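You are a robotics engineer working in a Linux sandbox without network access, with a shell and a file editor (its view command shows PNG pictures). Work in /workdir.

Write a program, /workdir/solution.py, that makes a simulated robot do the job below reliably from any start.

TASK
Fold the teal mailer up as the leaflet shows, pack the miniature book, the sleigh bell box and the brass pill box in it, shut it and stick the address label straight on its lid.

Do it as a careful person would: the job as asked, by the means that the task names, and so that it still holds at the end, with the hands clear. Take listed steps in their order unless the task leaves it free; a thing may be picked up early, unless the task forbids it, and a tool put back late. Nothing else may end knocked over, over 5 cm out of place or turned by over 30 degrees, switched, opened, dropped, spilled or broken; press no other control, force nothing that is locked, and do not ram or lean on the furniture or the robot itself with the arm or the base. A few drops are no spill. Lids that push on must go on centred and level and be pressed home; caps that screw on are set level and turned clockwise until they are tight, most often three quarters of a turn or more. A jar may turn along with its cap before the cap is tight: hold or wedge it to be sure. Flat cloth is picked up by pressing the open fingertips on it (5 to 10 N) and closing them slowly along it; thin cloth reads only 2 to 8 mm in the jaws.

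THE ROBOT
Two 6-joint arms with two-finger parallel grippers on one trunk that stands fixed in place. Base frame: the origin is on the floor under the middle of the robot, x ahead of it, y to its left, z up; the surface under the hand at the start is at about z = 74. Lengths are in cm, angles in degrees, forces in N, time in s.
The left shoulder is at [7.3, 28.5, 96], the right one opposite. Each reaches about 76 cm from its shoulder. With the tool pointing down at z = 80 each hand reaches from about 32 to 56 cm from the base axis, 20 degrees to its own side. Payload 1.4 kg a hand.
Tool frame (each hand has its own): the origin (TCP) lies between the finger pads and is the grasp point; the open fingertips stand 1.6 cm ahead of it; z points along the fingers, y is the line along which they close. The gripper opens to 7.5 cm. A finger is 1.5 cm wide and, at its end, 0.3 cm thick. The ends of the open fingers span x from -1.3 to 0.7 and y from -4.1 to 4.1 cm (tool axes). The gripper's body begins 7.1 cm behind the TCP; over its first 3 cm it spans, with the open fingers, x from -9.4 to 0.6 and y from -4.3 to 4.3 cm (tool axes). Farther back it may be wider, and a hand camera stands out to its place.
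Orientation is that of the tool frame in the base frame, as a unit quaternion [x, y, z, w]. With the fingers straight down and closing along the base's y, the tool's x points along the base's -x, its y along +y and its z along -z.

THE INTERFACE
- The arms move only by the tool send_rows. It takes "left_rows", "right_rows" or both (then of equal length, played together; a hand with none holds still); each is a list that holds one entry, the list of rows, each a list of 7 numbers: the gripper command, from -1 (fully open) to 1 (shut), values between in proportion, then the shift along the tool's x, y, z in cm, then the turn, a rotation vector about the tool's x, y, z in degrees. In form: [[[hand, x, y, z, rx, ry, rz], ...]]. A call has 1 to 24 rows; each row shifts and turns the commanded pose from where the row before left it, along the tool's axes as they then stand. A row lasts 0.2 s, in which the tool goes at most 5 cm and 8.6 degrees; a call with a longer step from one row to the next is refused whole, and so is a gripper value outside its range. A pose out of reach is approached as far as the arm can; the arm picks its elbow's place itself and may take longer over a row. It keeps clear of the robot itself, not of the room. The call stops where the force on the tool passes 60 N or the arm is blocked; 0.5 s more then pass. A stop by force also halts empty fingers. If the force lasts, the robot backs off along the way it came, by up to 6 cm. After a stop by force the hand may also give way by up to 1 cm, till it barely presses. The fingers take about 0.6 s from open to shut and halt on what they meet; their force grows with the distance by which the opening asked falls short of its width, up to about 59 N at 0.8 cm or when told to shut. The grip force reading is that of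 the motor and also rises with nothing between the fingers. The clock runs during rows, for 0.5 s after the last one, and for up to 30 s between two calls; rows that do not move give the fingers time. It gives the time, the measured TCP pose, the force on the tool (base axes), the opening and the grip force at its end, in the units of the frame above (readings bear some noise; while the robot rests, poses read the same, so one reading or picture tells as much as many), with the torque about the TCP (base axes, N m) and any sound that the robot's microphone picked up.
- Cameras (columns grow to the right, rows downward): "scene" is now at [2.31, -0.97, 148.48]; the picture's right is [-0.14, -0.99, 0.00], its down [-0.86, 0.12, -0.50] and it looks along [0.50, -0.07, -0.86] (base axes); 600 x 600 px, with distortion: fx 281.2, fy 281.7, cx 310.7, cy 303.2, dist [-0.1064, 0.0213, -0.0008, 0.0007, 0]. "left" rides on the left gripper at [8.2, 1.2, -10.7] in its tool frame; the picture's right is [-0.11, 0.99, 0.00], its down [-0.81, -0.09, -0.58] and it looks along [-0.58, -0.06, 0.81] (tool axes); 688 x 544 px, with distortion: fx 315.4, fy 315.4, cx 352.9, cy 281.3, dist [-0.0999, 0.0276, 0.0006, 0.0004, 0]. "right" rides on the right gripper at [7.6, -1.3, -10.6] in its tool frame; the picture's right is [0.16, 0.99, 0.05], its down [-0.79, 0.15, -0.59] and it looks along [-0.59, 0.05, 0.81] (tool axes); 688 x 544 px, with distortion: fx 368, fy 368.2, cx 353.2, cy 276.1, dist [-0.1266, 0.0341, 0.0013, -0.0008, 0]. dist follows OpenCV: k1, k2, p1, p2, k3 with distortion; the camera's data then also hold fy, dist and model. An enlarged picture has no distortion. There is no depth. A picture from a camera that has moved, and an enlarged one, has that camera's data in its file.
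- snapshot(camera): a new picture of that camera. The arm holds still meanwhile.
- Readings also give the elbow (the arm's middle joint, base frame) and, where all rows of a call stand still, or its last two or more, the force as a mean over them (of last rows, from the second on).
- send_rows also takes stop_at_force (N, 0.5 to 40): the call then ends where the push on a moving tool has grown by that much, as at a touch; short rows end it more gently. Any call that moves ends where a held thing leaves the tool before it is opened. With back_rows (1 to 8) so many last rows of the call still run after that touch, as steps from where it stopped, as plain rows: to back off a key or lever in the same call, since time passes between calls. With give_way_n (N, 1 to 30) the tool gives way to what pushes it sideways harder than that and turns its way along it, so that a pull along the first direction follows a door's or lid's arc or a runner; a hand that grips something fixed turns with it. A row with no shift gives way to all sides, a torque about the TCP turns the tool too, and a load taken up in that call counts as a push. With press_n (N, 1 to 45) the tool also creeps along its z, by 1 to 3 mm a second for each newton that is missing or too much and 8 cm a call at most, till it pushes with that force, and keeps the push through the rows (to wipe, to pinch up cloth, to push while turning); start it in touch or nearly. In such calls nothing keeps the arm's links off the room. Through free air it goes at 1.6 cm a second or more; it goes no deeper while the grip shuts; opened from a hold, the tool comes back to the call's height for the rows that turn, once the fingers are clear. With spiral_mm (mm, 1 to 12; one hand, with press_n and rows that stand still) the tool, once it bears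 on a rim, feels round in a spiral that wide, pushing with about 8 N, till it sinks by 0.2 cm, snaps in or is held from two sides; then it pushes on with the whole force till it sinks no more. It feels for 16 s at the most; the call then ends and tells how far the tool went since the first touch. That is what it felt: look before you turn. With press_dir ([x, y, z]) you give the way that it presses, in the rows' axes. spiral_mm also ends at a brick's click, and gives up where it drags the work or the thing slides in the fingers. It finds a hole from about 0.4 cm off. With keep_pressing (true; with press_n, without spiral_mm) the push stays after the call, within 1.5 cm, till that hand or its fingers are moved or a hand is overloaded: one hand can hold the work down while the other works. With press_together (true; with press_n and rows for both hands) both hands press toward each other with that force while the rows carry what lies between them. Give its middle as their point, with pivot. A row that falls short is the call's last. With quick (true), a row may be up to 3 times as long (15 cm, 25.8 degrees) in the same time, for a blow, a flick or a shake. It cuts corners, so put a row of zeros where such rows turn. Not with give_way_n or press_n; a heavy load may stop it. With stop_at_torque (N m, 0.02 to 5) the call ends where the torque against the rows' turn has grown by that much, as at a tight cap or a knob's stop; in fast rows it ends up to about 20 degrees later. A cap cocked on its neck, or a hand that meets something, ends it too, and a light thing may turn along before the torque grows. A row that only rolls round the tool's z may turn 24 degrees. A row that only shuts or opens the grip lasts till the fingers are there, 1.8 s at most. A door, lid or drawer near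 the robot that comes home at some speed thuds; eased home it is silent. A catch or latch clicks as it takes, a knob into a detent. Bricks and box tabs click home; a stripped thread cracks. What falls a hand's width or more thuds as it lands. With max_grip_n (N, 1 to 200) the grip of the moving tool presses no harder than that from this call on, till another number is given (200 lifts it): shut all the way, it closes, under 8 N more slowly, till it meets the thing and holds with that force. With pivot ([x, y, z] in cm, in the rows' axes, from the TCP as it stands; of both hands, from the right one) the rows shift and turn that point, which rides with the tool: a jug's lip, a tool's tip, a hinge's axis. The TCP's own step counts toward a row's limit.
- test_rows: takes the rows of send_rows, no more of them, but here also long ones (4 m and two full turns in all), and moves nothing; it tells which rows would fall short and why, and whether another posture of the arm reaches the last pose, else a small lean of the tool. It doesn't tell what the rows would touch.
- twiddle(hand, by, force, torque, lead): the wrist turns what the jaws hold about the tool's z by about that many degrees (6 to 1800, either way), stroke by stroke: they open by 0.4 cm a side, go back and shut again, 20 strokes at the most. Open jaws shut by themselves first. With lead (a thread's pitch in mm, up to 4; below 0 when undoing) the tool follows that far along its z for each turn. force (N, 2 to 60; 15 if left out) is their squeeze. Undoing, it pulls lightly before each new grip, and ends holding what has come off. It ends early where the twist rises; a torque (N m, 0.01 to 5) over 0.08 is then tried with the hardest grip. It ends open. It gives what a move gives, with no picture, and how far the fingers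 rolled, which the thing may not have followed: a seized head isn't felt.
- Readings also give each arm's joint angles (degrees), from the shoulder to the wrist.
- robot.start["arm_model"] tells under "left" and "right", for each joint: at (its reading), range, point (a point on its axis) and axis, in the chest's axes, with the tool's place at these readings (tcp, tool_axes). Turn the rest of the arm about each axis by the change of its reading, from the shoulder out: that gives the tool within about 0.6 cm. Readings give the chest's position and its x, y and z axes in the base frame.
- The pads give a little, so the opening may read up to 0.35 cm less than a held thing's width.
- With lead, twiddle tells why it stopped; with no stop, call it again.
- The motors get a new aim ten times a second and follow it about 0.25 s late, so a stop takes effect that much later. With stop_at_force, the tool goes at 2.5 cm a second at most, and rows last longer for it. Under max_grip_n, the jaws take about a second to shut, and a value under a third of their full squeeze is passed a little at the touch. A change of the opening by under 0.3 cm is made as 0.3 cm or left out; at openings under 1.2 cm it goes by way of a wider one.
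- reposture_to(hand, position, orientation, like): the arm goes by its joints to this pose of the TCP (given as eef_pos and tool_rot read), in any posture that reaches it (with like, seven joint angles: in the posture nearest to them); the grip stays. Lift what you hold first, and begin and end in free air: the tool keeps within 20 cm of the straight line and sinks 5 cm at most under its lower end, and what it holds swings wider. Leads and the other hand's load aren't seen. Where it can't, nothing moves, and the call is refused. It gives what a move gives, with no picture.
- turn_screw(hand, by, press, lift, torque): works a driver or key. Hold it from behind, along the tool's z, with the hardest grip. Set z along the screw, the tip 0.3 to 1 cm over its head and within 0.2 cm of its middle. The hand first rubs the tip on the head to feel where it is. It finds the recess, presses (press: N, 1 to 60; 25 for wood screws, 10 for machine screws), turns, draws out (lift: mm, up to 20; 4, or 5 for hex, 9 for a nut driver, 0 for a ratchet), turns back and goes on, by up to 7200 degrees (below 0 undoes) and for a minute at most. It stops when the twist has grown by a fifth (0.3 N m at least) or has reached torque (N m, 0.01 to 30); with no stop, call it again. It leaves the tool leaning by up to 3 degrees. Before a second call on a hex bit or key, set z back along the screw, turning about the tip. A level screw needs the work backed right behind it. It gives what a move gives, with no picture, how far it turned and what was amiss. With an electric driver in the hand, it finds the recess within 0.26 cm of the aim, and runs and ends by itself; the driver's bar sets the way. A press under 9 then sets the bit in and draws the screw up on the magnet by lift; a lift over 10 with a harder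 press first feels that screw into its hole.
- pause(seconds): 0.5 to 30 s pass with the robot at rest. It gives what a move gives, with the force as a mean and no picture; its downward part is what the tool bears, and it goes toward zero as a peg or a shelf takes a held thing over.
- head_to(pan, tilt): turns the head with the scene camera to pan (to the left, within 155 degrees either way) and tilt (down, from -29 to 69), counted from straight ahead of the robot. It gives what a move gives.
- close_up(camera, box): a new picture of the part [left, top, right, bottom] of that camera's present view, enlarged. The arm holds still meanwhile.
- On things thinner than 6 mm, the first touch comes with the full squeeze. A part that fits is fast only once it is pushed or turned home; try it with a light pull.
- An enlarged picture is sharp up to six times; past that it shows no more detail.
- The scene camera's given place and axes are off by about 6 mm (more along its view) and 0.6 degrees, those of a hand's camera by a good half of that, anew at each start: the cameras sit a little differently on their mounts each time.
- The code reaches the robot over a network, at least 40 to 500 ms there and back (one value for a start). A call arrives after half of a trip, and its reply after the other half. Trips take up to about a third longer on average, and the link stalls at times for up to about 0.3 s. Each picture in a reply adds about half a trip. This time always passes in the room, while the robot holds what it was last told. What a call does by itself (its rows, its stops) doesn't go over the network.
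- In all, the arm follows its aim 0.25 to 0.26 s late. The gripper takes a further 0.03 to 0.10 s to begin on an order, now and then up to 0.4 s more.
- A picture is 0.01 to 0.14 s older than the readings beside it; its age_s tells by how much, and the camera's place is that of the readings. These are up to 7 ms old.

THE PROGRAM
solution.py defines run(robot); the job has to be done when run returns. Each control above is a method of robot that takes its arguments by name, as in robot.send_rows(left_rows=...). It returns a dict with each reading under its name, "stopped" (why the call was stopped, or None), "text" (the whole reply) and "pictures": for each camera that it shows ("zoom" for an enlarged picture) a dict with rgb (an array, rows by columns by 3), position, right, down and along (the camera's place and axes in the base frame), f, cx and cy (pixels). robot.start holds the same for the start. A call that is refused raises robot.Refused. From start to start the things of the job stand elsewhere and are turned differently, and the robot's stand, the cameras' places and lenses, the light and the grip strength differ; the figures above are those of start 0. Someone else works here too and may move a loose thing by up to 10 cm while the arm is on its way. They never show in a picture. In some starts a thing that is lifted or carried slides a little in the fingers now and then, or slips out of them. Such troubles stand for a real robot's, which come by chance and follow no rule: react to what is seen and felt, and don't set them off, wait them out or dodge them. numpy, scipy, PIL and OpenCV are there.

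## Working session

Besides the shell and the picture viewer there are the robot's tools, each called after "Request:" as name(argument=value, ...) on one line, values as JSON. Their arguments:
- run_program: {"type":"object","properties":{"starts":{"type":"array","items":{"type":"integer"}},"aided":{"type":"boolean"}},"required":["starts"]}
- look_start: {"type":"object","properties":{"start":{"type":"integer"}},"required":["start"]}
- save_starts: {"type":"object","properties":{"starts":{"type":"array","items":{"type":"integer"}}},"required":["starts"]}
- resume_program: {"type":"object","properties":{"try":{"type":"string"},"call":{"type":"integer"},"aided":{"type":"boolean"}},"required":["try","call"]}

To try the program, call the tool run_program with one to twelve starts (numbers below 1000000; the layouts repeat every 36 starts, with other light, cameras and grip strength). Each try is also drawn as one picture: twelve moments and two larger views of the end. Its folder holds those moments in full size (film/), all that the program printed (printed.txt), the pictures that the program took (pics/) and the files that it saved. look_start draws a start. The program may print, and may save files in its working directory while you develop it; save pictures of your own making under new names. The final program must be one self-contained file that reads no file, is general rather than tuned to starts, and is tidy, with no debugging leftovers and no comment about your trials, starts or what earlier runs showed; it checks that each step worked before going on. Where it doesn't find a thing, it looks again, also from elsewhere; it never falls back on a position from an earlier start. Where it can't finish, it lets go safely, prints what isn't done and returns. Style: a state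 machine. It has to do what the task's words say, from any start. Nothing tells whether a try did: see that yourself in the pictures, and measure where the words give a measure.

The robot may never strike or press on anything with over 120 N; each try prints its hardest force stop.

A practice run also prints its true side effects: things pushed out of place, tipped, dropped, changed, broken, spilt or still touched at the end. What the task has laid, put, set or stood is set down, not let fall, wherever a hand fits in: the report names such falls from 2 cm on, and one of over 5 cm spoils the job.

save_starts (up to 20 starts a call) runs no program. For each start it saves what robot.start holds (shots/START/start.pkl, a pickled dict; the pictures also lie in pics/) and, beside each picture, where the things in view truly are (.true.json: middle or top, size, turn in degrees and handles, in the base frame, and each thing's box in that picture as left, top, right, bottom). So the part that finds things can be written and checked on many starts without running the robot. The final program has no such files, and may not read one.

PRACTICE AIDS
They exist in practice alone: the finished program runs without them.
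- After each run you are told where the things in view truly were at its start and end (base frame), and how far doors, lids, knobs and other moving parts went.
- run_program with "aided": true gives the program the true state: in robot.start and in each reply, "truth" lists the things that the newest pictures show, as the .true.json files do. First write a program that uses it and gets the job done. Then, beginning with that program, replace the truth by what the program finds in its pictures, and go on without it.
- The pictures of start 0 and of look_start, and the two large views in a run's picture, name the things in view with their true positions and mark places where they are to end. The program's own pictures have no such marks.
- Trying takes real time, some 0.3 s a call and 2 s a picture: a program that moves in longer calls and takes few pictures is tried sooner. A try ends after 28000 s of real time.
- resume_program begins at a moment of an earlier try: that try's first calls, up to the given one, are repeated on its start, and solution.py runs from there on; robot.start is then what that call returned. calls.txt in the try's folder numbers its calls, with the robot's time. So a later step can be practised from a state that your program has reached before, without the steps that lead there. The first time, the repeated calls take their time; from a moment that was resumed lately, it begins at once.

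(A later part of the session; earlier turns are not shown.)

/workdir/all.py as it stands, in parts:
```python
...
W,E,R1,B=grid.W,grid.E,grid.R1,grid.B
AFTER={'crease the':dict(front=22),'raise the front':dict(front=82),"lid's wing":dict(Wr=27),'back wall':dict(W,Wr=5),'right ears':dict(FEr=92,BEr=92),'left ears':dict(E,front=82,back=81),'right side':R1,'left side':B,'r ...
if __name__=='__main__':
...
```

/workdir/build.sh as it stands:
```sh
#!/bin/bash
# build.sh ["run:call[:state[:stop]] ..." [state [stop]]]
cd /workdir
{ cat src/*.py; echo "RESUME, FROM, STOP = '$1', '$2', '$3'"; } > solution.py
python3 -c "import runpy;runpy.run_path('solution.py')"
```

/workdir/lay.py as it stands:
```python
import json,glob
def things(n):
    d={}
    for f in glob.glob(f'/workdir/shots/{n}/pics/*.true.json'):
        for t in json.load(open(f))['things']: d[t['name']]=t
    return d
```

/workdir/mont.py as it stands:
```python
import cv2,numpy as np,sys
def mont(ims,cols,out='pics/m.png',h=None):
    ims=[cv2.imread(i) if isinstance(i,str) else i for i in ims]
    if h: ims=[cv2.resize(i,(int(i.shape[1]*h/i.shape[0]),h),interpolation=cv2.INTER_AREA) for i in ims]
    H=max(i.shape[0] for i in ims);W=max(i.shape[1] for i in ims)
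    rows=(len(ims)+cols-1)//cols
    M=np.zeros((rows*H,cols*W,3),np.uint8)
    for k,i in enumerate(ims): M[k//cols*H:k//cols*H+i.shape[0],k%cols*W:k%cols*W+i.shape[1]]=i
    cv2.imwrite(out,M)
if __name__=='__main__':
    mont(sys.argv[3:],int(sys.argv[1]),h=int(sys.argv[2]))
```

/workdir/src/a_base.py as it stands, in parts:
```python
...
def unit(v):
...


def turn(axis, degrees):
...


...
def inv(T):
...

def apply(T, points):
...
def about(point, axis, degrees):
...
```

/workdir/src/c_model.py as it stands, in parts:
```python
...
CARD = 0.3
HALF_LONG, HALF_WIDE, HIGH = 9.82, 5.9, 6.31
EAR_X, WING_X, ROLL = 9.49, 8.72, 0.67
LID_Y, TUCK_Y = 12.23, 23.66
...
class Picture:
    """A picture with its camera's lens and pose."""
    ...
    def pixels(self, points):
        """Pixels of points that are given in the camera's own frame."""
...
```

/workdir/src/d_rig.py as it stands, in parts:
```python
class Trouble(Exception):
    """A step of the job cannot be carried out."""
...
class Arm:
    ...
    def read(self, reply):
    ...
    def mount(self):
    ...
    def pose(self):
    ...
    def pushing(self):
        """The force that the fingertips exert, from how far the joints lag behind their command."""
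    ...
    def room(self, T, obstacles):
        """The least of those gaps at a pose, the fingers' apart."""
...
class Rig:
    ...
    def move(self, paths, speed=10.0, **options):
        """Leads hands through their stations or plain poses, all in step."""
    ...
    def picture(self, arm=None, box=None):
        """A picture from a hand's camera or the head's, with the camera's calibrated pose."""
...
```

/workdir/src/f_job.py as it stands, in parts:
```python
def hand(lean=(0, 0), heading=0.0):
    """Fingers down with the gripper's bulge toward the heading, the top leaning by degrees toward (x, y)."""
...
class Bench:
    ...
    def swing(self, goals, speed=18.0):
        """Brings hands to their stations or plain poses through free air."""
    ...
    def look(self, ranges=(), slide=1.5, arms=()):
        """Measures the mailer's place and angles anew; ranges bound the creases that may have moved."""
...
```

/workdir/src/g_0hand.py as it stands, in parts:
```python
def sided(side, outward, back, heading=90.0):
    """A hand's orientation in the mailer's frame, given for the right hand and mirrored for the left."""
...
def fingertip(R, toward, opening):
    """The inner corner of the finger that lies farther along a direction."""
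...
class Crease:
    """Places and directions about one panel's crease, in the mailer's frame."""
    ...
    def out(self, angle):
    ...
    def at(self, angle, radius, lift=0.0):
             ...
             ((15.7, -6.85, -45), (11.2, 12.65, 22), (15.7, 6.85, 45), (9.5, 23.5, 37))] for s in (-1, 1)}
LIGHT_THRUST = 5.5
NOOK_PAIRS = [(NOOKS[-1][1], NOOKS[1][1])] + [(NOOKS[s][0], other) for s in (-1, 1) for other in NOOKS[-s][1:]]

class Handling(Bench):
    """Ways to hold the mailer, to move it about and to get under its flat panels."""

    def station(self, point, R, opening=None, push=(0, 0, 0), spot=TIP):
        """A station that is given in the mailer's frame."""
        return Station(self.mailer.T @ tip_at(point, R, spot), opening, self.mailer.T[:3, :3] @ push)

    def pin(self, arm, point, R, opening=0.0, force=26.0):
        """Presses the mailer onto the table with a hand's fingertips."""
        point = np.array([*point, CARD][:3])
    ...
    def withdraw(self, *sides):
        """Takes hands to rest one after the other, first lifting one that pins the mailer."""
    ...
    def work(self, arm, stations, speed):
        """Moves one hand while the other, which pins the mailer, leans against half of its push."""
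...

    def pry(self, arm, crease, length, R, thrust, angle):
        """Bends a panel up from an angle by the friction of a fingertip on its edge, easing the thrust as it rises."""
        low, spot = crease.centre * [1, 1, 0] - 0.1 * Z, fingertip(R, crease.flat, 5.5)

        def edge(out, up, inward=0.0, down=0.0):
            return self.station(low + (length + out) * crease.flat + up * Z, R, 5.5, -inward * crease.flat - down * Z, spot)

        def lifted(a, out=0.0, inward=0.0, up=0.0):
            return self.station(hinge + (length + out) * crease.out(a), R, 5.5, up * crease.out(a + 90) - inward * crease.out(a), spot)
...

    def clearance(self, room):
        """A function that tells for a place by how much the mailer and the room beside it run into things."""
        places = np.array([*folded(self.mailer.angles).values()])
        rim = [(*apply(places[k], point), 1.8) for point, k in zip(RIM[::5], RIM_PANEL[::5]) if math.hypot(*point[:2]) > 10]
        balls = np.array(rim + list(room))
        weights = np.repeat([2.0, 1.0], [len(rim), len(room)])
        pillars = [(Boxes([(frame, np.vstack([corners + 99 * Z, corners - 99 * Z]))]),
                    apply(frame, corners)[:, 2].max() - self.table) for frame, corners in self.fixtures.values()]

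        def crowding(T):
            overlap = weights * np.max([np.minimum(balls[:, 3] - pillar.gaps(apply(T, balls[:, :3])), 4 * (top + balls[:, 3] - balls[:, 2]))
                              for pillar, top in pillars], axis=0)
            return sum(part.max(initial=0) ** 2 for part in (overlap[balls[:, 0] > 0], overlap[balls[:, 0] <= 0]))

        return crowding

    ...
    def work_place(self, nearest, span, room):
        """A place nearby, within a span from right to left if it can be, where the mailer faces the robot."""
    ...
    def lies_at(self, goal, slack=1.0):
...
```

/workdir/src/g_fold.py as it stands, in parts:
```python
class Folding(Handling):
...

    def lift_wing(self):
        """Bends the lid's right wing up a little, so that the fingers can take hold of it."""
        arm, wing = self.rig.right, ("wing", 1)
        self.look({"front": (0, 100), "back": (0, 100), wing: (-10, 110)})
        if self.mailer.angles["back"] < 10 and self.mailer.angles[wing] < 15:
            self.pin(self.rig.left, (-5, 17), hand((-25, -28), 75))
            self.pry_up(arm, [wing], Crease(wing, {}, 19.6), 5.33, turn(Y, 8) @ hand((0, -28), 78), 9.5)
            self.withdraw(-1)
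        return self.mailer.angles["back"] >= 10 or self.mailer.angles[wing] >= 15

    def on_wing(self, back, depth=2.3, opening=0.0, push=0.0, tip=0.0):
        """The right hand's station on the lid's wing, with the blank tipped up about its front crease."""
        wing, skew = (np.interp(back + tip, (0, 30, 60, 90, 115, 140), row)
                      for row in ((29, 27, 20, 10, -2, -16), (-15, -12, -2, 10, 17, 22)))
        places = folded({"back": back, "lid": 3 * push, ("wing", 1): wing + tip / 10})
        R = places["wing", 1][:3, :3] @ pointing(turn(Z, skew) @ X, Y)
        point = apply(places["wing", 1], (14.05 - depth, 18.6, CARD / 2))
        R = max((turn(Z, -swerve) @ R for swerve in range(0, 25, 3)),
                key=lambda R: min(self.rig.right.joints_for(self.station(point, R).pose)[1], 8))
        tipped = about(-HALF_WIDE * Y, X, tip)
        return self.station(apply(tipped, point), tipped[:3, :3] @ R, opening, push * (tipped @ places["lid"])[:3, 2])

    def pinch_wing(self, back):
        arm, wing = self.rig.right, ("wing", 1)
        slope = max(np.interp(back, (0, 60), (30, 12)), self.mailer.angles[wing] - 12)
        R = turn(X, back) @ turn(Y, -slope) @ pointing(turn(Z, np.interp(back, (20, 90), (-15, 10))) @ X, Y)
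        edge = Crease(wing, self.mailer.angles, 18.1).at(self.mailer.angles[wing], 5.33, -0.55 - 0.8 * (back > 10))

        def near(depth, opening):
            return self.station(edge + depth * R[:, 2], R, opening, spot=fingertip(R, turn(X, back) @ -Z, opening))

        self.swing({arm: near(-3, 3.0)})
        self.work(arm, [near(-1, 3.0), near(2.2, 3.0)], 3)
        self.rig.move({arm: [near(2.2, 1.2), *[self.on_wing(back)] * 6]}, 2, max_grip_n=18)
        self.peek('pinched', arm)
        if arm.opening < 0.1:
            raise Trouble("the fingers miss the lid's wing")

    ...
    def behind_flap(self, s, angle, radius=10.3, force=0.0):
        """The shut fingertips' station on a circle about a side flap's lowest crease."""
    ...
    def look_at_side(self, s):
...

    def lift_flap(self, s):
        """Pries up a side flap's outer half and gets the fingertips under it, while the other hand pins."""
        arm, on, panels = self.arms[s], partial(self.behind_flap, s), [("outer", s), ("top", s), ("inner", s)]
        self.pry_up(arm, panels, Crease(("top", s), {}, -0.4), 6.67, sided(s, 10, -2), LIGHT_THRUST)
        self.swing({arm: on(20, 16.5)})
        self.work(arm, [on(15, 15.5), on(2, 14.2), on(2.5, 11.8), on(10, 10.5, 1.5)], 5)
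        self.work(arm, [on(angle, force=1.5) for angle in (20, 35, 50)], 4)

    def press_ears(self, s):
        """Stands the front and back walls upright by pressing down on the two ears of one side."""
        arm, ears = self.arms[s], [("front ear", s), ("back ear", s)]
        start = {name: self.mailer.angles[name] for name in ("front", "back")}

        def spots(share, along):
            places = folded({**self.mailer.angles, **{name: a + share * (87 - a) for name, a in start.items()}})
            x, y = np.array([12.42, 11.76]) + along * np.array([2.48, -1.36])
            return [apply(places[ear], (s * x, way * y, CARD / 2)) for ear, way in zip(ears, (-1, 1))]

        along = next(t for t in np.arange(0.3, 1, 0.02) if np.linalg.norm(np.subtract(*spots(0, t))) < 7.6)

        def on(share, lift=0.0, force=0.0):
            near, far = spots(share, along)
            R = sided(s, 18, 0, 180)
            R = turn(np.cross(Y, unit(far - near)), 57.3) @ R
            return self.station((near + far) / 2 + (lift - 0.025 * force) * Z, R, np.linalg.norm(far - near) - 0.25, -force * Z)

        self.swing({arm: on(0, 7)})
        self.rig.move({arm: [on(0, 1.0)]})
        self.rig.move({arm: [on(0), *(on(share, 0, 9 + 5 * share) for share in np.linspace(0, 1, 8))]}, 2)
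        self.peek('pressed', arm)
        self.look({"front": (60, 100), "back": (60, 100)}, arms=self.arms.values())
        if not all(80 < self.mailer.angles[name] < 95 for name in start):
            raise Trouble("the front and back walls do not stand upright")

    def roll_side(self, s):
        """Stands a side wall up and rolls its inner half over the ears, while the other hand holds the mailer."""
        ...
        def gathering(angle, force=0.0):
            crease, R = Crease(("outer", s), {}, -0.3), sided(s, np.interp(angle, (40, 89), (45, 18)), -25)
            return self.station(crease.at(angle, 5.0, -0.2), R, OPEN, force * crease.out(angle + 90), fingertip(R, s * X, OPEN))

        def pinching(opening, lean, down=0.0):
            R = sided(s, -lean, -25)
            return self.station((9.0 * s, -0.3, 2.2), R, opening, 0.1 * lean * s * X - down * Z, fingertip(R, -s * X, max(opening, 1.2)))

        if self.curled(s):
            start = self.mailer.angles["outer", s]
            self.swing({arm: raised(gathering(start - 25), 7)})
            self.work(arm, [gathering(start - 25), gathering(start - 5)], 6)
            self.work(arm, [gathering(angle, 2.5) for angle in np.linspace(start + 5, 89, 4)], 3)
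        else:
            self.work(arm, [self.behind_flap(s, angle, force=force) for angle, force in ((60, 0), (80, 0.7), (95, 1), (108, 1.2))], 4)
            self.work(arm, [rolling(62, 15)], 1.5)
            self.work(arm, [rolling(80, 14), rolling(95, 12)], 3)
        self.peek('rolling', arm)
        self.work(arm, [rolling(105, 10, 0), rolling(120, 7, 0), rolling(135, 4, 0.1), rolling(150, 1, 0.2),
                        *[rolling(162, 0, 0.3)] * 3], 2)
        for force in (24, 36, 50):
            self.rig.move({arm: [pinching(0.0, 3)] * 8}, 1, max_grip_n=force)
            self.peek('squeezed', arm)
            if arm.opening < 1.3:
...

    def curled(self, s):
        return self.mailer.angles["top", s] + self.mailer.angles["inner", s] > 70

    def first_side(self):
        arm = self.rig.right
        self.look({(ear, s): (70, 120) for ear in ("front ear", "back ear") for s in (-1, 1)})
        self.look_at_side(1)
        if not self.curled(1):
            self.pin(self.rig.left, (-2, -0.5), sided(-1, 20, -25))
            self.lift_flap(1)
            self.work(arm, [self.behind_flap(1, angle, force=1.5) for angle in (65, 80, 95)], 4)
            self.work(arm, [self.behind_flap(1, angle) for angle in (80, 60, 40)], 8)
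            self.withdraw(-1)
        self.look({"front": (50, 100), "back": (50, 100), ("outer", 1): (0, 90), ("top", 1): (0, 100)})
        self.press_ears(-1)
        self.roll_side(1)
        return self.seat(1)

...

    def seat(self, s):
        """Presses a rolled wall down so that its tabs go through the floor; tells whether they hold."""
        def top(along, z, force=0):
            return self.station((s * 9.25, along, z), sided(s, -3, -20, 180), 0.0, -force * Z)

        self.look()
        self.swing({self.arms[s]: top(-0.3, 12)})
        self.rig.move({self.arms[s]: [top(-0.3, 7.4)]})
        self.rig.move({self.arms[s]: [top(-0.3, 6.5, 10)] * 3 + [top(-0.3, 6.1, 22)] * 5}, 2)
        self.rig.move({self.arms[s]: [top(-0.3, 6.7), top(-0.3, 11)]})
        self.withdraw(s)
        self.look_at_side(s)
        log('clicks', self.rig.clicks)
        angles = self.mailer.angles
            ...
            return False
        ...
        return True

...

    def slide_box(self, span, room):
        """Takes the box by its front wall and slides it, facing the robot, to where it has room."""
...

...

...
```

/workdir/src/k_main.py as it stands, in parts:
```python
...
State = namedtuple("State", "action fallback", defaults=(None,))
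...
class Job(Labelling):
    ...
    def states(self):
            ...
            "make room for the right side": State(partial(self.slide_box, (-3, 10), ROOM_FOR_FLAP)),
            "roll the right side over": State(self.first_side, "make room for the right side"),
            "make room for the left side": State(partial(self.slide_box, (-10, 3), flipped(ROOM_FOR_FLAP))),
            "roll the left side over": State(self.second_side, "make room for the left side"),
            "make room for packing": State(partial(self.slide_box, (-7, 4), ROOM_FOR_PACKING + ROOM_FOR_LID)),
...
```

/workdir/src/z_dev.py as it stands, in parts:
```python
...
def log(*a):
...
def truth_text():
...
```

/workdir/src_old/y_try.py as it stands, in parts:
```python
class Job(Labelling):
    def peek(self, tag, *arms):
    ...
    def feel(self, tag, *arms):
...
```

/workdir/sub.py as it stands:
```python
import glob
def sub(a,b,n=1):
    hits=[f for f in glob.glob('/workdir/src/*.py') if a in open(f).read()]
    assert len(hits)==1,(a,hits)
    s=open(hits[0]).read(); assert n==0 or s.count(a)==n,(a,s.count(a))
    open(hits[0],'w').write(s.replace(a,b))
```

```bash
cd /workdir && cp src/y_try.py y_clean.py && cat >> src/y_try.py <<'EOF'
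def _tipshot(self, tag, arm, spot):
    lens = Picture(self.rig.robot.start['pictures'][arm.name]) if arm.name in self.rig.robot.start['pictures'] else None
    if not hasattr(self, 'lens'): self.lens = self.rig.picture(arm)
    px = self.lens.pixels(apply(inv(arm.mount()), [spot + [.5, 0, -.3]]))[0]
    self.rig.picture(arm, [*px - 45, *px + 45])
    log(tag, apply(inv(self.mailer.T) @ arm.pose(), spot), (self.mailer.T[:3, :3].T @ arm.pushing()).round(1), truth_text())
def _try(self):
    arm, s = self.rig.right, 1
    self.pin(self.rig.left, (-2, -0.5), sided(-1, 20, -25))
    crease, length, R, thrust, angle = Crease(("top", s), {}, -0.4), 6.67, sided(s, 10, -2), 5.5, 0
    low, spot = crease.centre * [1, 1, 0] - 0.1 * Z, fingertip(R, crease.flat, 5.5)
    shot = lambda tag: _tipshot(self, tag, arm, spot)
    def edge(out, up, inward=0.0, down=0.0):
        return self.station(low + (length + out) * crease.flat + up * Z, R, 5.5, -inward * crease.flat - down * Z, spot)
    def lifted(a, out=0.0, inward=0.0, up=0.0):
        return self.station(hinge + (length + out) * crease.out(a), R, 5.5, up * crease.out(a + 90) - inward * crease.out(a), spot)
    now = lambda: apply(inv(self.mailer.T) @ arm.pose(), spot)
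    self.swing({arm: edge(1.0, 4.0)})
    self.work(arm, [edge(0.9, 0.4), edge(0.8, 0, 0, 1)], 3); shot('down')
    self.work(arm, [edge(-0.2, 0, 2.5, down) for down in (1, 1, 1, 2)], 1.5); shot('light')
    self.work(arm, [edge(-0.2, 0, thrust - 1, down) for down in (3, 3, 2, 1)], 3); shot('pushed')
    hinge, up = now() - length * crease.out(angle), 0.5
    for _ in range(5):
        self.work(arm, [lifted(angle + 4, 0, thrust, up)] * 2, 3); shot('up')
        chord = now() - hinge
        before, angle = angle, math.degrees(math.atan2(chord[2], chord @ crease.flat))
        up += 0.6 * (angle - before < 6)
    raise SystemError
Job.first_side = _try
EOF
./build.sh "091_start6:320"
```

```text
(no output)
```

Request:
resume_program(try="091_start6", call=320, aided=true)

```text
start 6: the program ran to its end; ended at 650 s after 22 calls; force stops 0; side effects: order box is still touched; order box left front ear is still touched; picture: runs/092_start6/film.png
truly, at the start (base frame, cm): teal mailer middle [43.9, 19.7, 73.3], turned 171.0 degrees; miniature book middle [31.1, -23.9, 74.6], turned 177.0 degrees; teal mailer inside top [43.8, 19.3, 73.4], turned 171.0 degrees; sleigh bell box middle [46.6, -26.5, 74.8], turned 81.0 degrees; brass pill box middle [38.7, -23.4, 74.7], turned -108.0 degrees; address label middle [37.2, 44.4, 80.6], turned -67.0 degrees; teal mailer right back ear middle [30.5, 12.8, 73.3], turned to 0.0 degrees (shut 90.0, open 0.0); teal mailer right outer wall middle [31.1, 21.8, 73.3], turned to -0.0 degrees (shut 90.0, open 0.0); teal mailer right wall top middle [27.6, 22.4, 73.3], turned to -0.0 degrees (shut 90.0, open 0.0); teal mailer right inner wall middle [24.3, 22.9, 73.3], turned to 0.0 degrees (shut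 90.0, open 0.0); teal mailer right lid wing middle [30.1, 3.7, 73.3], turned to 0.0 degrees (shut 90.0, open 0.0); teal mailer back wall middle [42.4, 10.7, 73.3], turned to -0.0 degrees (shut 90.0, open 0.0); teal mailer right front ear middle [33.4, 30.4, 73.3], turned to -0.0 degrees (shut 90.0, open 0.0); order tray middle [38.2, -26.2, 73.8], turned -101.0 degrees; teal mailer lid middle [41.0, 2.0, 73.3], turned to -0.0 degrees (shut 90.0, open 0.0); teal mailer front wall middle [45.4, 28.6, 73.3], turned to 0.0 degrees (shut 90.0, open 0.0)
truly, at the end (base frame, cm): teal mailer middle [40.4, 7.3, 73.3], turned -91.0 degrees; miniature book middle [31.1, -23.9, 74.6], turned 177.0 degrees; teal mailer inside top [40.8, 7.3, 73.4], turned -91.0 degrees; sleigh bell box middle [46.6, -26.5, 74.8], turned 81.0 degrees; brass pill box middle [38.7, -23.4, 74.7], turned -108.0 degrees; address label middle [37.2, 44.4, 80.6], turned -67.0 degrees; teal mailer right wall top middle [40.2, -9.2, 73.3], turned to -0.1 degrees (shut 90.0, open 0.0); teal mailer front wall middle [33.7, 7.4, 76.3], turned to 74.8 degrees (shut 90.0, open 0.0); teal mailer right inner wall middle [40.2, -12.6, 73.3], turned to 0.0 degrees (shut 90.0, open 0.0); teal mailer right outer wall middle [40.3, -5.7, 73.3], turned to 0.3 degrees (shut 90.0, open 0.0); teal mailer left front ear middle [36.4, 16.6, 76.9], turned to 95.0 degrees (shut 90.0, open 0.0); teal mailer right front ear middle [36.2, -2.2, 76.9], turned to 88.1 degrees (shut 90.0, open 0.0); teal mailer back wall middle [47.5, 7.2, 76.3], turned to 69.0 degrees (shut 90.0, open 0.0); teal mailer left back ear middle [45.1, 16.6, 77.1], turned to 93.2 degrees (shut 90.0, open 0.0); teal mailer right back ear middle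 [44.9, -2.1, 77.1], turned to 93.3 degrees (shut 90.0, open 0.0); teal mailer left outer wall middle [40.6, 20.3, 73.3], turned to 0.1 degrees (shut 90.0, open 0.0)
truly, parts that move: teal mailer right back ear turns from 90 (shut) to 0 (open) degrees: 0 at the start, -3.9 to 159.3 on the way, 93.3 at the end; teal mailer right outer wall turns from 90 (shut) to 0 (open) degrees: -0 at the start, -0.3 to 4.7 on the way, 0.3 at the end; teal mailer right wall top turns from 90 (shut) to 0 (open) degrees: -0 at the start, -0.1 to 8.8 on the way, -0.1 at the end; teal mailer right inner wall turns from 90 (shut) to 0 (open) degrees: 0 at the start, 0 to 8.5 on the way, 0 at the end; teal mailer right lid wing turns from 90 (shut) to 0 (open) degrees: 0 at the start, -12.7 to 28.9 on the way, 5.7 at the end; teal mailer back wall turns from 90 (shut) to 0 (open) degrees: -0 at the start, -0 to 79.5 on the way, 69 at the end; teal mailer right front ear turns from 90 (shut) to 0 (open) degrees: -0 at the start, -1.6 to 150.8 on the way, 88.1 at the end; teal mailer lid turns from 90 (shut) to 0 (open) degrees: -0 at the start, -0.2 to 4.7 on the way, 0.2 at the end
```

```bash
cd /workdir && ./lx 092_start6 | head -12; python3 mont.py 4 330 $(ls runs/092_start6/p*_r.jpg | tail -8)
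```

```text
[320] STATE roll the right side over 
[328] down [23.82 -0.72 0.04] [-0.2 0.3 -2.1] front=75 back=69 @40.4,7.3,-91
[330] light [22.55 -0.57 -0.01] [-2.1 0.4 -2.8] front=75 back=69 @40.4,7.3,-91
[332] pushed [22.49 -0.56 0.06] [-4.3 0.4 -2. ] front=75 back=69 @40.4,7.3,-91
[334] up [22.36 -0.53 1. ] [-5.8 0.4 -2.5] front=75 back=69 @40.4,7.3,-91
[336] up [22.29 -0.55 1.71] [-5.4 0.2 -2.1] front=75 back=69 Or=4 Tr=4 Ir=4 @40.4,7.3,-91
[338] up [22.16 -0.55 2.33] [-5.6 0.2 -2.3] front=75 back=69 Or=4 Tr=6 Ir=6 @40.4,7.3,-91
[340] up [21.95 -0.54 2.98] [-5.9 0.3 -2.6] front=75 back=69 Or=5 Tr=9 Ir=8 @40.4,7.3,-91
[342] up [19.03 -0.22 3.98] [-1.2 0.4 -2.1] front=75 back=69 @40.4,7.3,-91
[342] Traceback (most recent call last):
 File "solution.py", line 2175, in run
 job.run(full(state), full(stop) or None)
```

View /workdir/pics/m.png

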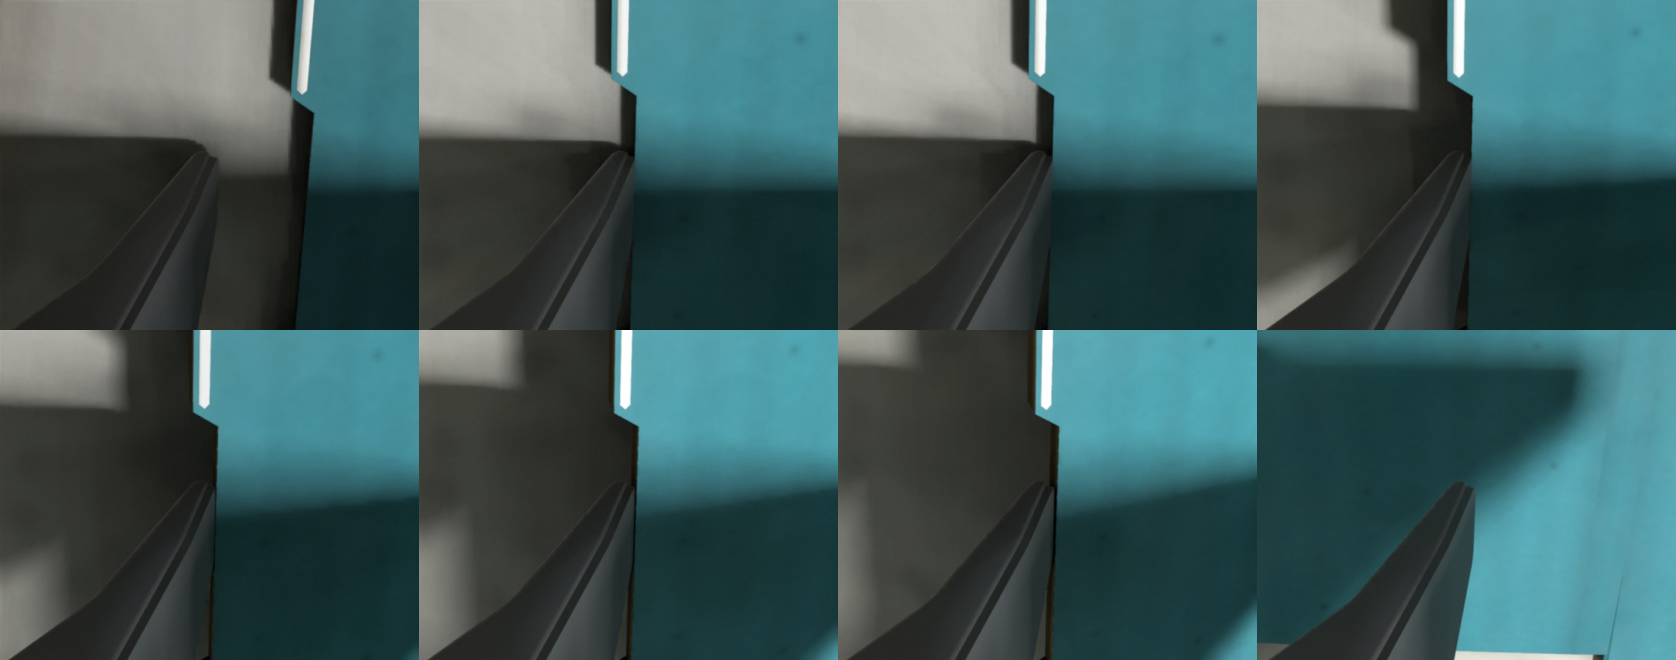

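```bash
cd /workdir && cp y_clean.py src/y_try.py && cat > e.py <<'EOF'
from sub import sub
def cut(f,a,b,new):
    s=open('src/'+f).read(); i=s.index(a); j=s.index(b,i) if b else len(s); open('src/'+f,'w').write(s[:i]+new+s[j:])
cut('g_0hand.py','    def pry(self','    def clearance(self','')
sub('LIGHT_THRUST = 5.5\n','')
sub('"""Ways to hold the mailer, to move it about and to get under its flat panels."""','"""Ways to hold the mailer and to move it about."""')
cut('g_fold.py','    def lift_wing(self','    def on_wing(self','''    def pry_wing(self, thrust):
        """Bends the lid's right wing up by the friction of a fingertip on its edge, easing the thrust as it rises."""
        arm, crease, R = self.rig.right, Crease(("wing", 1), {}, 19.6), turn(Y, 8) @ hand((0, -28), 78)
        spot, angle = fingertip(R, X, 5.5), max(self.mailer.angles["wing", 1], 0)

        def edge(out, up, inward=0.0, down=0.0):
            return self.station(crease.at(0, WING + out, up - CARD), R, 5.5, -inward * X - down * Z, spot)

        def lifted(a, out=0.0, inward=0.0, up=0.0):
            return self.station(hinge + (WING + out) * crease.out(a), R, 5.5, up * crease.out(a + 90) - inward * crease.out(a), spot)

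        def fingertip_now():
            return apply(inv(self.mailer.T) @ arm.pose(), spot)

        self.swing({arm: edge(1.0, 4.0)})
        self.work(arm, [edge(0.9, 0.45), edge(0.8, 0, 0, 1)], 3)
        self.work(arm, [edge(-0.2, 0, 2.5, down) for down in (1, 1, 1, 2)], 1.5)
        self.work(arm, [edge(-0.2, 0, thrust - 1, down) for down in (3.5, 3.5, 2, 1)], 3)
        self.feel('pushed', arm)
        hinge, up = fingertip_now() - WING * crease.out(angle), 0.5
        for _ in range(18):
            self.work(arm, [lifted(angle + 4, 0, np.interp(angle, (14, 26), (thrust, 5.5)), up)] * 2, 3)
            chord = fingertip_now() - hinge
            self.feel(f'up {up:.1f} {angle:.0f}', arm)
            if abs(np.linalg.norm(chord) - WING) > 0.8:
                break
            before, angle = angle, math.degrees(math.atan2(chord[2], chord[0]))
            up += 0.6 * (angle - before < 6)
            if angle > 44:
                break
        self.peek(f'pry {angle:.0f}', arm)
        self.work(arm, [edge(-0.8, 3.0, 1.5), edge(0.7, 3.6), edge(1.0, 6.0)], 4)

    def lift_wing(self):
        """Leaves the lid's right wing raised far enough for the fingers to take hold of it."""
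        wing = ("wing", 1)
        self.look({"front": (0, 100), "back": (0, 100), wing: (-10, 110)})
        if self.mailer.angles["back"] < 10 and self.mailer.angles[wing] < 15:
            self.pin(self.rig.left, (-5, 17), hand((-25, -28), 75))
            for thrust in (9.5, 11.0, 12.0, 12.0):
                self.pry_wing(thrust if self.mailer.angles[wing] < 4 else 5.5)
                self.look({wing: (0, 110)}, arms=[self.rig.right])
                if self.mailer.angles[wing] >= 15:
                    break
            self.withdraw(-1)
        return self.mailer.angles["back"] >= 10 or self.mailer.angles[wing] >= 15

''')
sub('EAR_X, WING_X, ROLL = 9.49, 8.72, 0.67','EAR_X, WING_X, WING, ROLL = 9.49, 8.72, 5.33, 0.67')
sub('.at(self.mailer.angles[wing], 5.33, -0.55','.at(self.mailer.angles[wing], WING, -0.55')
cut('g_fold.py','    def lift_flap(self','    def press_ears(self','''    def raise_flap(self, s):
        """Tips the box up by its front wall, gets the other hand's fingertips under a side flap and bends that up."""
        arm, holder, on = self.arms[s], self.arms[-s], partial(self.behind_flap, s)
        self.look_at_side(s)
        if self.mailer.angles["outer", s] < 25:
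            self.grip_front(-s)
            self.swing({arm: on(20, 16.5)})
            self.rig.move({holder: [self.on_front(-s, tip=4.5)] * 3, arm: [on(15, 15.5), on(2, 14.2), on(2.5, 12.0)]}, 4)
            self.peek('under', arm)
            self.rig.move({holder: [self.on_front(-s, tip=4.5), self.on_front(-s, down=6.0)],
                           arm: [on(12, 11.0, 0.5), on(25, force=1.5)]}, 3)
            self.work(arm, [on(angle, force=1.5) for angle in (35, 50, 65, 80)], 4)
            self.peek('bent', arm)
            self.work(arm, [on(60), on(40), on(25, 15)], 8)
            self.release_front(-s)
            self.withdraw(s)
            self.look_at_side(s)
        return self.mailer.angles["outer", s] >= 25

''')
sub('''        if self.curled(s):
            start = self.mailer.angles["outer", s]
''','''        start = self.mailer.angles["outer", s]
        if self.mailer.angles["top", s] + self.mailer.angles["inner", s] > 70:
''')
sub('''            self.work(arm, [self.behind_flap(s, angle, force=force) for angle, force in ((60, 0), (80, 0.7), (95, 1), (108, 1.2))], 4)
''','''            self.swing({arm: self.behind_flap(s, start - 15, 13)})
            self.work(arm, [self.behind_flap(s, angle, force=force) for angle, force in np.linspace((start - 10, 0), (108, 1.2), 6)], 4)
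''')
cut('g_fold.py','    def curled(self','    def seat(self','''    def first_side(self):
        self.look({(ear, s): (70, 120) for ear in ("front ear", "back ear") for s in (-1, 1)})
        self.look({"front": (50, 100), "back": (50, 100)})
        self.press_ears(-1)
        self.roll_side(1)
        return self.seat(1)

    def second_side(self):
        self.pin(self.rig.right, (5.5, -0.5), sided(1, 10, -23))
        self.roll_side(-1)
        return self.seat(-1)

''')
cut('g_fold.py','    def slide_box(self',None,'''    def on_front(self, s, opening=0.0, height=3.4, tip=0.0, down=0.0):
        """A hand's station astride the front wall, with the box tipped toward that hand's side."""
        angle, tipped = min(self.mailer.angles["front"], 90), about(20 * s * X, s * Y, tip)
        R = tipped[:3, :3] @ turn(X, 90 - angle) @ sided(s, 20, 0, 180)
        return self.station(apply(tipped, Crease("front", {}, -1.8 * s).at(angle, height)), R, opening, -down * Z)

    def grip_front(self, s):
        arm = self.arms[s]
        self.swing({arm: self.on_front(s, 4.5, 11)})
        self.rig.move({arm: [self.on_front(s, 4.5)]}, 6)
        self.rig.move({arm: [self.on_front(s)] * 8}, max_grip_n=22)
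        if not 0.1 < arm.opening < 0.8:
            raise Trouble("the fingers miss the front wall")

    def release_front(self, s):
        self.rig.move({self.arms[s]: [self.on_front(s), *[self.on_front(s, 4.0)] * 5, self.on_front(s, 4.0, 11)]}, max_grip_n=200)
        self.withdraw(s)

    def slide_box(self, span, room):
        """Takes the box by its front wall and slides it, facing the robot, to where it has room."""
        goal = self.work_place(40.5, span, room)
        if not self.lies_at(goal, 1.2):
            self.grip_front(1)
            self.mailer.T = goal
            self.rig.move({self.rig.right: [self.on_front(1)] * 4}, 5)
            self.release_front(1)
            self.look()
        return self.lies_at(goal, 2)
''')
sub('''            "roll the right side over": State(''','''            "bend the right side up": State(partial(self.raise_flap, 1), "make room for the right side"),
            "roll the right side over": State(''')
sub('''            "roll the left side over": State(''','''            "bend the left side up": State(partial(self.raise_flap, -1), "make room for the left side"),
            "roll the left side over": State(''')
EOF
python3 e.py; cat >> sub.py <<'EOF'
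def cut(f,a,b,new):
    s=open('/workdir/src/'+f).read(); i=s.index(a); j=s.index(b,i) if b else len(s); open('/workdir/src/'+f,'w').write(s[:i]+new+s[j:])
EOF
sed -i "s/'right side':R1,'left side':B/'right side up':dict(Or=40),'left side up':dict(Ol=40),'right side over':R1,'left side over':B/" all.py
./build.sh "091_start6:320:bend_the_right"; python3 all.py "6,30,34,31" "side"
```

```text
6 (40,6,-90) (40,6,-90) (40,6,-90) (40,8,-90) (40,1,-90) (40,4,-90) (40,4,-90) (40,4,-90)
30 (44,13,-90) (44,13,-90) (44,13,-90) (43,15,-90) (43,3,-90) (43,10,-90) (43,5,-90) (43,5,-90)
34 (40,-12,-90) (40,-12,-90) (40,-12,-90) (40,-12,-90) (40,-23,-90) (40,-7,-90) (40,-7,-90) (42,0,-103)
   box to the label: card=-1.3(Rbody/lid:1208)
31 (40,16,-90) (40,16,-90) (40,16,-90) (40,16,-90) (40,3,-90) (40,14,-90) (40,5,-90) (40,5,-90)
```

Request:
resume_program(try="091_start6", call=320, aided=true)

```text
start 6: the program ran to its end; ended at 750 s after 81 calls; force stops 0; side effects: none; picture: runs/093_start6/film.png
truly, at the start (base frame, cm): teal mailer middle [43.9, 19.7, 73.3], turned 171.0 degrees; miniature book middle [31.1, -23.9, 74.6], turned 177.0 degrees; teal mailer inside top [43.8, 19.3, 73.4], turned 171.0 degrees; sleigh bell box middle [46.6, -26.5, 74.8], turned 81.0 degrees; brass pill box middle [38.7, -23.4, 74.7], turned -108.0 degrees; address label middle [37.2, 44.4, 80.6], turned -67.0 degrees; teal mailer right back ear middle [30.5, 12.8, 73.3], turned to 0.0 degrees (shut 90.0, open 0.0); teal mailer right outer wall middle [31.1, 21.8, 73.3], turned to -0.0 degrees (shut 90.0, open 0.0); teal mailer right wall top middle [27.6, 22.4, 73.3], turned to -0.0 degrees (shut 90.0, open 0.0); teal mailer right inner wall middle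 [24.3, 22.9, 73.3], turned to 0.0 degrees (shut 90.0, open 0.0); teal mailer right lid wing middle [30.1, 3.7, 73.3], turned to 0.0 degrees (shut 90.0, open 0.0); teal mailer back wall middle [42.4, 10.7, 73.3], turned to -0.0 degrees (shut 90.0, open 0.0); teal mailer right front ear middle [33.4, 30.4, 73.3], turned to -0.0 degrees (shut 90.0, open 0.0); order tray middle [38.2, -26.2, 73.8], turned -101.0 degrees; teal mailer lid middle [41.0, 2.0, 73.3], turned to -0.0 degrees (shut 90.0, open 0.0); teal mailer front wall middle [45.4, 28.6, 73.3], turned to 0.0 degrees (shut 90.0, open 0.0)
truly, at the end (base frame, cm): teal mailer middle [39.5, 8.0, 73.3], turned -86.0 degrees; miniature book middle [31.1, -23.9, 74.6], turned 177.0 degrees; teal mailer inside top [39.9, 8.0, 73.4], turned -86.0 degrees; sleigh bell box middle [46.6, -26.5, 74.8], turned 81.0 degrees; brass pill box middle [38.7, -23.4, 74.7], turned -108.0 degrees; address label middle [37.2, 44.4, 80.6], turned -67.0 degrees; label feeder middle [40.6, 45.9, 76.9], turned -67.0 degrees; teal mailer left inner wall middle [38.1, 27.8, 73.4], turned to 0.3 degrees (shut 90.0, open 0.0); order tray middle [38.2, -26.2, 73.8], turned -101.0 degrees; teal mailer left lid wing middle [47.1, 19.6, 85.2], turned to 0.2 degrees (shut 90.0, open 0.0); teal mailer left wall top middle [38.3, 24.4, 73.3], turned to 0.4 degrees (shut 90.0, open 0.0); mailing carton right flap middle [61.1, 49.6, 82.5], turned to 5.0 degrees (shut -90.0, open 60.0); teal mailer left front ear middle [34.6, 16.9, 77.0], turned to 95.2 degrees (shut 90.0, open 0.0); teal mailer left outer wall middle [38.6, 20.9, 73.3], turned to 0.3 degrees (shut 90.0, open 0.0); mailing carton back flap middle [62.7, 39.1, 82.9], turned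 to 4.0 degrees (shut -90.0, open 60.0); teal mailer left back ear middle [42.8, 17.6, 76.8], turned to 93.3 degrees (shut 90.0, open 0.0)
truly, parts that move: teal mailer right back ear turns from 90 (shut) to 0 (open) degrees: 0 at the start, 0 to 93.3 on the way, 93.3 at the end; teal mailer right outer wall turns from 90 (shut) to 0 (open) degrees: -0 at the start, -0 to 71.3 on the way, 32.7 at the end; teal mailer right wall top turns from 90 (shut) to 0 (open) degrees: -0 at the start, -0 to 9.6 on the way, 1.3 at the end; teal mailer right inner wall turns from 90 (shut) to 0 (open) degrees: 0 at the start, 0 to 8.6 on the way, 1.4 at the end; teal mailer right lid wing turns from 90 (shut) to 0 (open) degrees: 0 at the start, 0 to 5.7 on the way, 5.7 at the end; teal mailer back wall turns from 90 (shut) to 0 (open) degrees: -0 at the start, -0 to 79.2 on the way, 78.8 at the end; teal mailer right front ear turns from 90 (shut) to 0 (open) degrees: -0 at the start, -0 to 88.1 on the way, 88 at the end; teal mailer lid turns from 90 (shut) to 0 (open) degrees: -0 at the start, -1.2 to 0.2 on the way, -1.2 at the end
Trouble trying to roll the right side over: the front and back walls do not stand upright
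Trouble trying to roll the right side over: the front and back walls do not stand upright
Trouble trying to roll the right side over: the front and back walls do not stand upright
Trouble trying to roll the right side over: the front and back walls do not stand upright
Not done: roll the right side over
```

```bash
cd /workdir && ./ly 093_start6 | head -120
```

```text
[320] STATE bend the right side up 
[321] LOOK [40.6 7.1] -90.6 Or=-2 Tr=1 Ir=2 533/604 @40.4,7.3,-91
[327] under front=70 back=69 @40.4,7.4,-91 tilt6 | [22. -0.5 0.9] [-3.1 1.6 -3. ] 0.0
[330] bent front=75 back=69 Or=71 Tr=7 Ir=7 Wr=6 @40.0,8.4,-89 | [11.4 -0.3 10.9] [-3. 1.4 -2.9] 0.0
[335] LOOK [40.1 8.2] -89.1 Or=31 Tr=2 Ir=3 537/604 @40.0,8.4,-89
[336] STATE roll the right side over 
[337] LOOK [40.1 8.2] -89.1 FEl=95 BEl=94 FEr=89 BEr=94 540/606 @40.0,8.4,-89
[338] LOOK [40.1 8.2] -89.1 front=75 back=70 543/607 back:0/15 @40.0,8.4,-89
[342] pressed front=74 back=78 FEl=127 @40.0,8.4,-89 | [-9.8 -2.3 2.8] [-0.5 0.1 -1.8] 4.29
[345] LOOK [40.1 8.2] -89.1 front=75 back=78 525/654 @40.0,8.4,-89
[345] TROUBLE ['first_side:1537', 'press_ears:1484'] the front and back walls do not stand upright
[349] STATE make room for the right side 
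[351] STATE bend the right side up 
[352] LOOK [40. 8.] -87.9 Or=31 Tr=3 Ir=1 504/576 @39.8,8.2,-88
[353] STATE roll the right side over 1
[354] LOOK [40. 8.] -88.0 FEl=96 BEl=93 FEr=89 BEr=94 510/575 @39.8,8.2,-88
[355] LOOK [40. 8.] -87.9 front=73 back=78 507/575 back:3/24 @39.8,8.2,-88
[359] pressed front=75 back=79 FEl=126 @39.8,8.2,-88 | [-10.3 -2.5 2.9] [-0. 0.2 -1.4] 4.8
[362] LOOK [40. 8.] -87.9 front=75 back=79 517/660 back:18/37 @39.8,8.2,-88
[362] TROUBLE ['first_side:1537', 'press_ears:1484'] the front and back walls do not stand upright
[366] STATE make room for the right side 
[368] STATE bend the right side up 
[369] LOOK [39.9 7.9] -86.9 Or=31 Tr=3 Ir=1 516/577 @39.7,8.1,-87
[370] STATE roll the right side over 2
[371] LOOK [39.9 7.9] -86.9 FEl=96 BEl=93 FEr=89 BEr=94 513/577 @39.7,8.1,-87
[372] LOOK [39.9 7.9] -86.9 front=73 back=79 514/577 back:4/24 @39.7,8.1,-87
[376] pressed front=76 back=79 FEl=124 @39.7,8.1,-87 | [-10.4 -2.5 2.9] [0.2 0.3 -1.8] 4.77
[379] LOOK [39.9 7.9] -86.9 front=76 back=79 523/664 @39.7,8.1,-87
[379] TROUBLE ['first_side:1537', 'press_ears:1484'] the front and back walls do not stand upright
[383] STATE make room for the right side 
[385] STATE bend the right side up 
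[386] LOOK [39.8 7.8] -86.2 Or=31 Tr=3 Ir=1 518/578 @39.6,8.0,-86
[387] STATE roll the right side over 3
[388] LOOK [39.8 7.8] -86.2 FEl=95 BEl=93 FEr=89 BEr=94 512/578 @39.6,8.0,-86
[389] LOOK [39.8 7.8] -86.2 front=73 back=79 514/577 back:3/24 @39.6,8.0,-86
[393] pressed front=76 back=79 FEl=124 @39.6,8.0,-86 | [-10.4 -2.5 2.9] [0.3 0.2 -1.8] 4.77
[396] LOOK [39.8 7.8] -86.2 front=76 back=79 539/669 @39.6,8.0,-86
[396] TROUBLE ['first_side:1537', 'press_ears:1484'] the front and back walls do not stand upright
[401] END cpu 9.02
```

```bash
cd /workdir && cat > e.py <<'EOF'
from sub import sub,cut
sub('''            R = sided(s, 18, 0, 180)
            R = turn(np.cross(Y, unit(far - near)), 57.3) @ R
            return self.station((near + far) / 2 + (lift - 0.025 * force) * Z, R, np.linalg.norm(far - near) - 0.25, -force * Z)
''','''            R = turn(np.cross(Y, unit(far - near)), math.degrees(1)) @ sided(s, 45, 0, 0)
            return self.station((near + far) / 2 + (lift - 0.025 * force) * Z, R, np.linalg.norm(far - near) - 0.25, -force * Z, FLANK)
''')
sub('TIP = np.array([0.1, 0.0, 1.6])','TIP, FLANK = np.array([0.1, 0.0, 1.6]), np.array([-1.3, 0.0, 0.5])')
sub('by pressing down on the two ears of one side','by pressing the fingers\' flanks down on the two ears of one side')
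sub('on(share, 0, 9 + 5 * share)','on(share, 0, 4 + 10 * share)')
sub('for angle in (35, 50, 65, 80)], 4)','for angle in (35, 50, 65, 80, 92)], 4)')
sub('[on(60), on(40), on(25, 15)]','[on(70), on(45), on(25, 15)]')
sub('on(2, 14.2), on(2.5, 12.0)]','on(3, 14.2), on(4, 12.0)]')
EOF
python3 e.py; ./build.sh "093_start6:336"; python3 all.py "6,30,34,31,16" "right side"
```

```text
6 (40,6,-90) (40,6,-90) (40,6,-90) (40,8,-90) (40,1,-90) (40,4,-90) (40,4,-90) (40,4,-90)
30 (44,13,-90) (44,13,-90) (44,13,-90) (43,15,-90) (43,3,-90) (43,10,-90) (43,5,-90) (43,5,-90)
34 (40,-12,-90) (40,-12,-90) (40,-12,-90) (40,-12,-90) (40,-23,-90) (40,-7,-90) (40,-7,-90) (42,0,-103)
   box to the label: card=-1.3(Rbody/lid:1208)
31 (40,16,-90) (40,16,-90) (40,16,-90) (40,16,-90) (40,3,-90) (40,14,-90) (40,5,-90) (40,5,-90)
16 (40,-7,-90) (40,-7,-90) (40,-11,-90) (40,-5,-90) (40,-19,-90) (40,-7,-90) (40,-7,-90) (42,6,-90)
    the blank ready: chest=1.6(Rcam:1208)
   box to the label: card=-1.3(Rbody/lid:1208)
```

Request:
resume_program(try="093_start6", call=336, aided=true)

```text
start 6: the program ran to its end; ended at 954 s after 146 calls; force stops 0; side effects: none; picture: runs/094_start6/film.png
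truly, at the start (base frame, cm): teal mailer middle [43.9, 19.7, 73.3], turned 171.0 degrees; miniature book middle [31.1, -23.9, 74.6], turned 177.0 degrees; teal mailer inside top [43.8, 19.3, 73.4], turned 171.0 degrees; sleigh bell box middle [46.6, -26.5, 74.8], turned 81.0 degrees; brass pill box middle [38.7, -23.4, 74.7], turned -108.0 degrees; address label middle [37.2, 44.4, 80.6], turned -67.0 degrees; teal mailer right back ear middle [30.5, 12.8, 73.3], turned to 0.0 degrees (shut 90.0, open 0.0); teal mailer right outer wall middle [31.1, 21.8, 73.3], turned to -0.0 degrees (shut 90.0, open 0.0); teal mailer right wall top middle [27.6, 22.4, 73.3], turned to -0.0 degrees (shut 90.0, open 0.0); teal mailer right inner wall middle [24.3, 22.9, 73.3], turned to 0.0 degrees (shut 90.0, open 0.0); teal mailer right lid wing middle [30.1, 3.7, 73.3], turned to 0.0 degrees (shut 90.0, open 0.0); teal mailer back wall middle [42.4, 10.7, 73.3], turned to -0.0 degrees (shut 90.0, open 0.0); teal mailer right front ear middle [33.4, 30.4, 73.3], turned to -0.0 degrees (shut 90.0, open 0.0); order tray middle [38.2, -26.2, 73.8], turned -101.0 degrees; teal mailer lid middle [41.0, 2.0, 73.3], turned to -0.0 degrees (shut 90.0, open 0.0); teal mailer front wall middle [45.4, 28.6, 73.3], turned to 0.0 degrees (shut 90.0, open 0.0)
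truly, at the end (base frame, cm): teal mailer middle [39.9, 8.4, 73.3], turned -90.0 degrees; miniature book middle [31.1, -23.9, 74.6], turned 177.0 degrees; teal mailer inside top [40.3, 8.4, 73.4], turned -90.0 degrees; sleigh bell box middle [46.6, -26.5, 74.8], turned 81.0 degrees; brass pill box middle [38.7, -23.4, 74.7], turned -108.0 degrees; address label middle [37.2, 44.4, 80.6], turned -67.0 degrees; label feeder middle [40.6, 45.9, 76.9], turned -67.0 degrees; teal mailer left inner wall middle [39.8, 28.4, 73.5], turned to 0.3 degrees (shut 90.0, open 0.0); order tray middle [38.2, -26.2, 73.8], turned -101.0 degrees; teal mailer left lid wing middle [48.1, 19.5, 85.2], turned to 0.2 degrees (shut 90.0, open 0.0); teal mailer left wall top middle [39.8, 24.9, 73.4], turned to 0.3 degrees (shut 90.0, open 0.0); mailing carton right flap middle [61.1, 49.6, 82.5], turned to 5.0 degrees (shut -90.0, open 60.0); teal mailer left front ear middle [36.0, 17.7, 76.7], turned to 95.1 degrees (shut 90.0, open 0.0); mailing carton back flap middle [62.7, 39.1, 82.9], turned to 4.0 degrees (shut -90.0, open 60.0); teal mailer left outer wall middle [39.8, 21.4, 73.3], turned to 0.7 degrees (shut 90.0, open 0.0); teal mailer left back ear middle [43.7, 17.8, 76.8], turned to 93.3 degrees (shut 90.0, open 0.0)
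truly, parts that move: teal mailer right back ear turns from 90 (shut) to 0 (open) degrees: 0 at the start, 0 to 117.3 on the way, 93.5 at the end; teal mailer right outer wall turns from 90 (shut) to 0 (open) degrees: -0 at the start, -0 to 91.6 on the way, 51.5 at the end; teal mailer right wall top turns from 90 (shut) to 0 (open) degrees: -0 at the start, -0 to 75.9 on the way, 40.8 at the end; teal mailer right inner wall turns from 90 (shut) to 0 (open) degrees: 0 at the start, 0 to 113.5 on the way, 66.2 at the end; teal mailer right lid wing turns from 90 (shut) to 0 (open) degrees: 0 at the start, 0 to 5.7 on the way, 5.5 at the end; teal mailer back wall turns from 90 (shut) to 0 (open) degrees: -0 at the start, -0 to 84.6 on the way, 79.3 at the end; teal mailer right front ear turns from 90 (shut) to 0 (open) degrees: -0 at the start, -0 to 112.5 on the way, 88.2 at the end; teal mailer lid turns from 90 (shut) to 0 (open) degrees: -0 at the start, -0.9 to 0.2 on the way, -0.8 at the end
Not done: roll the right side over
```

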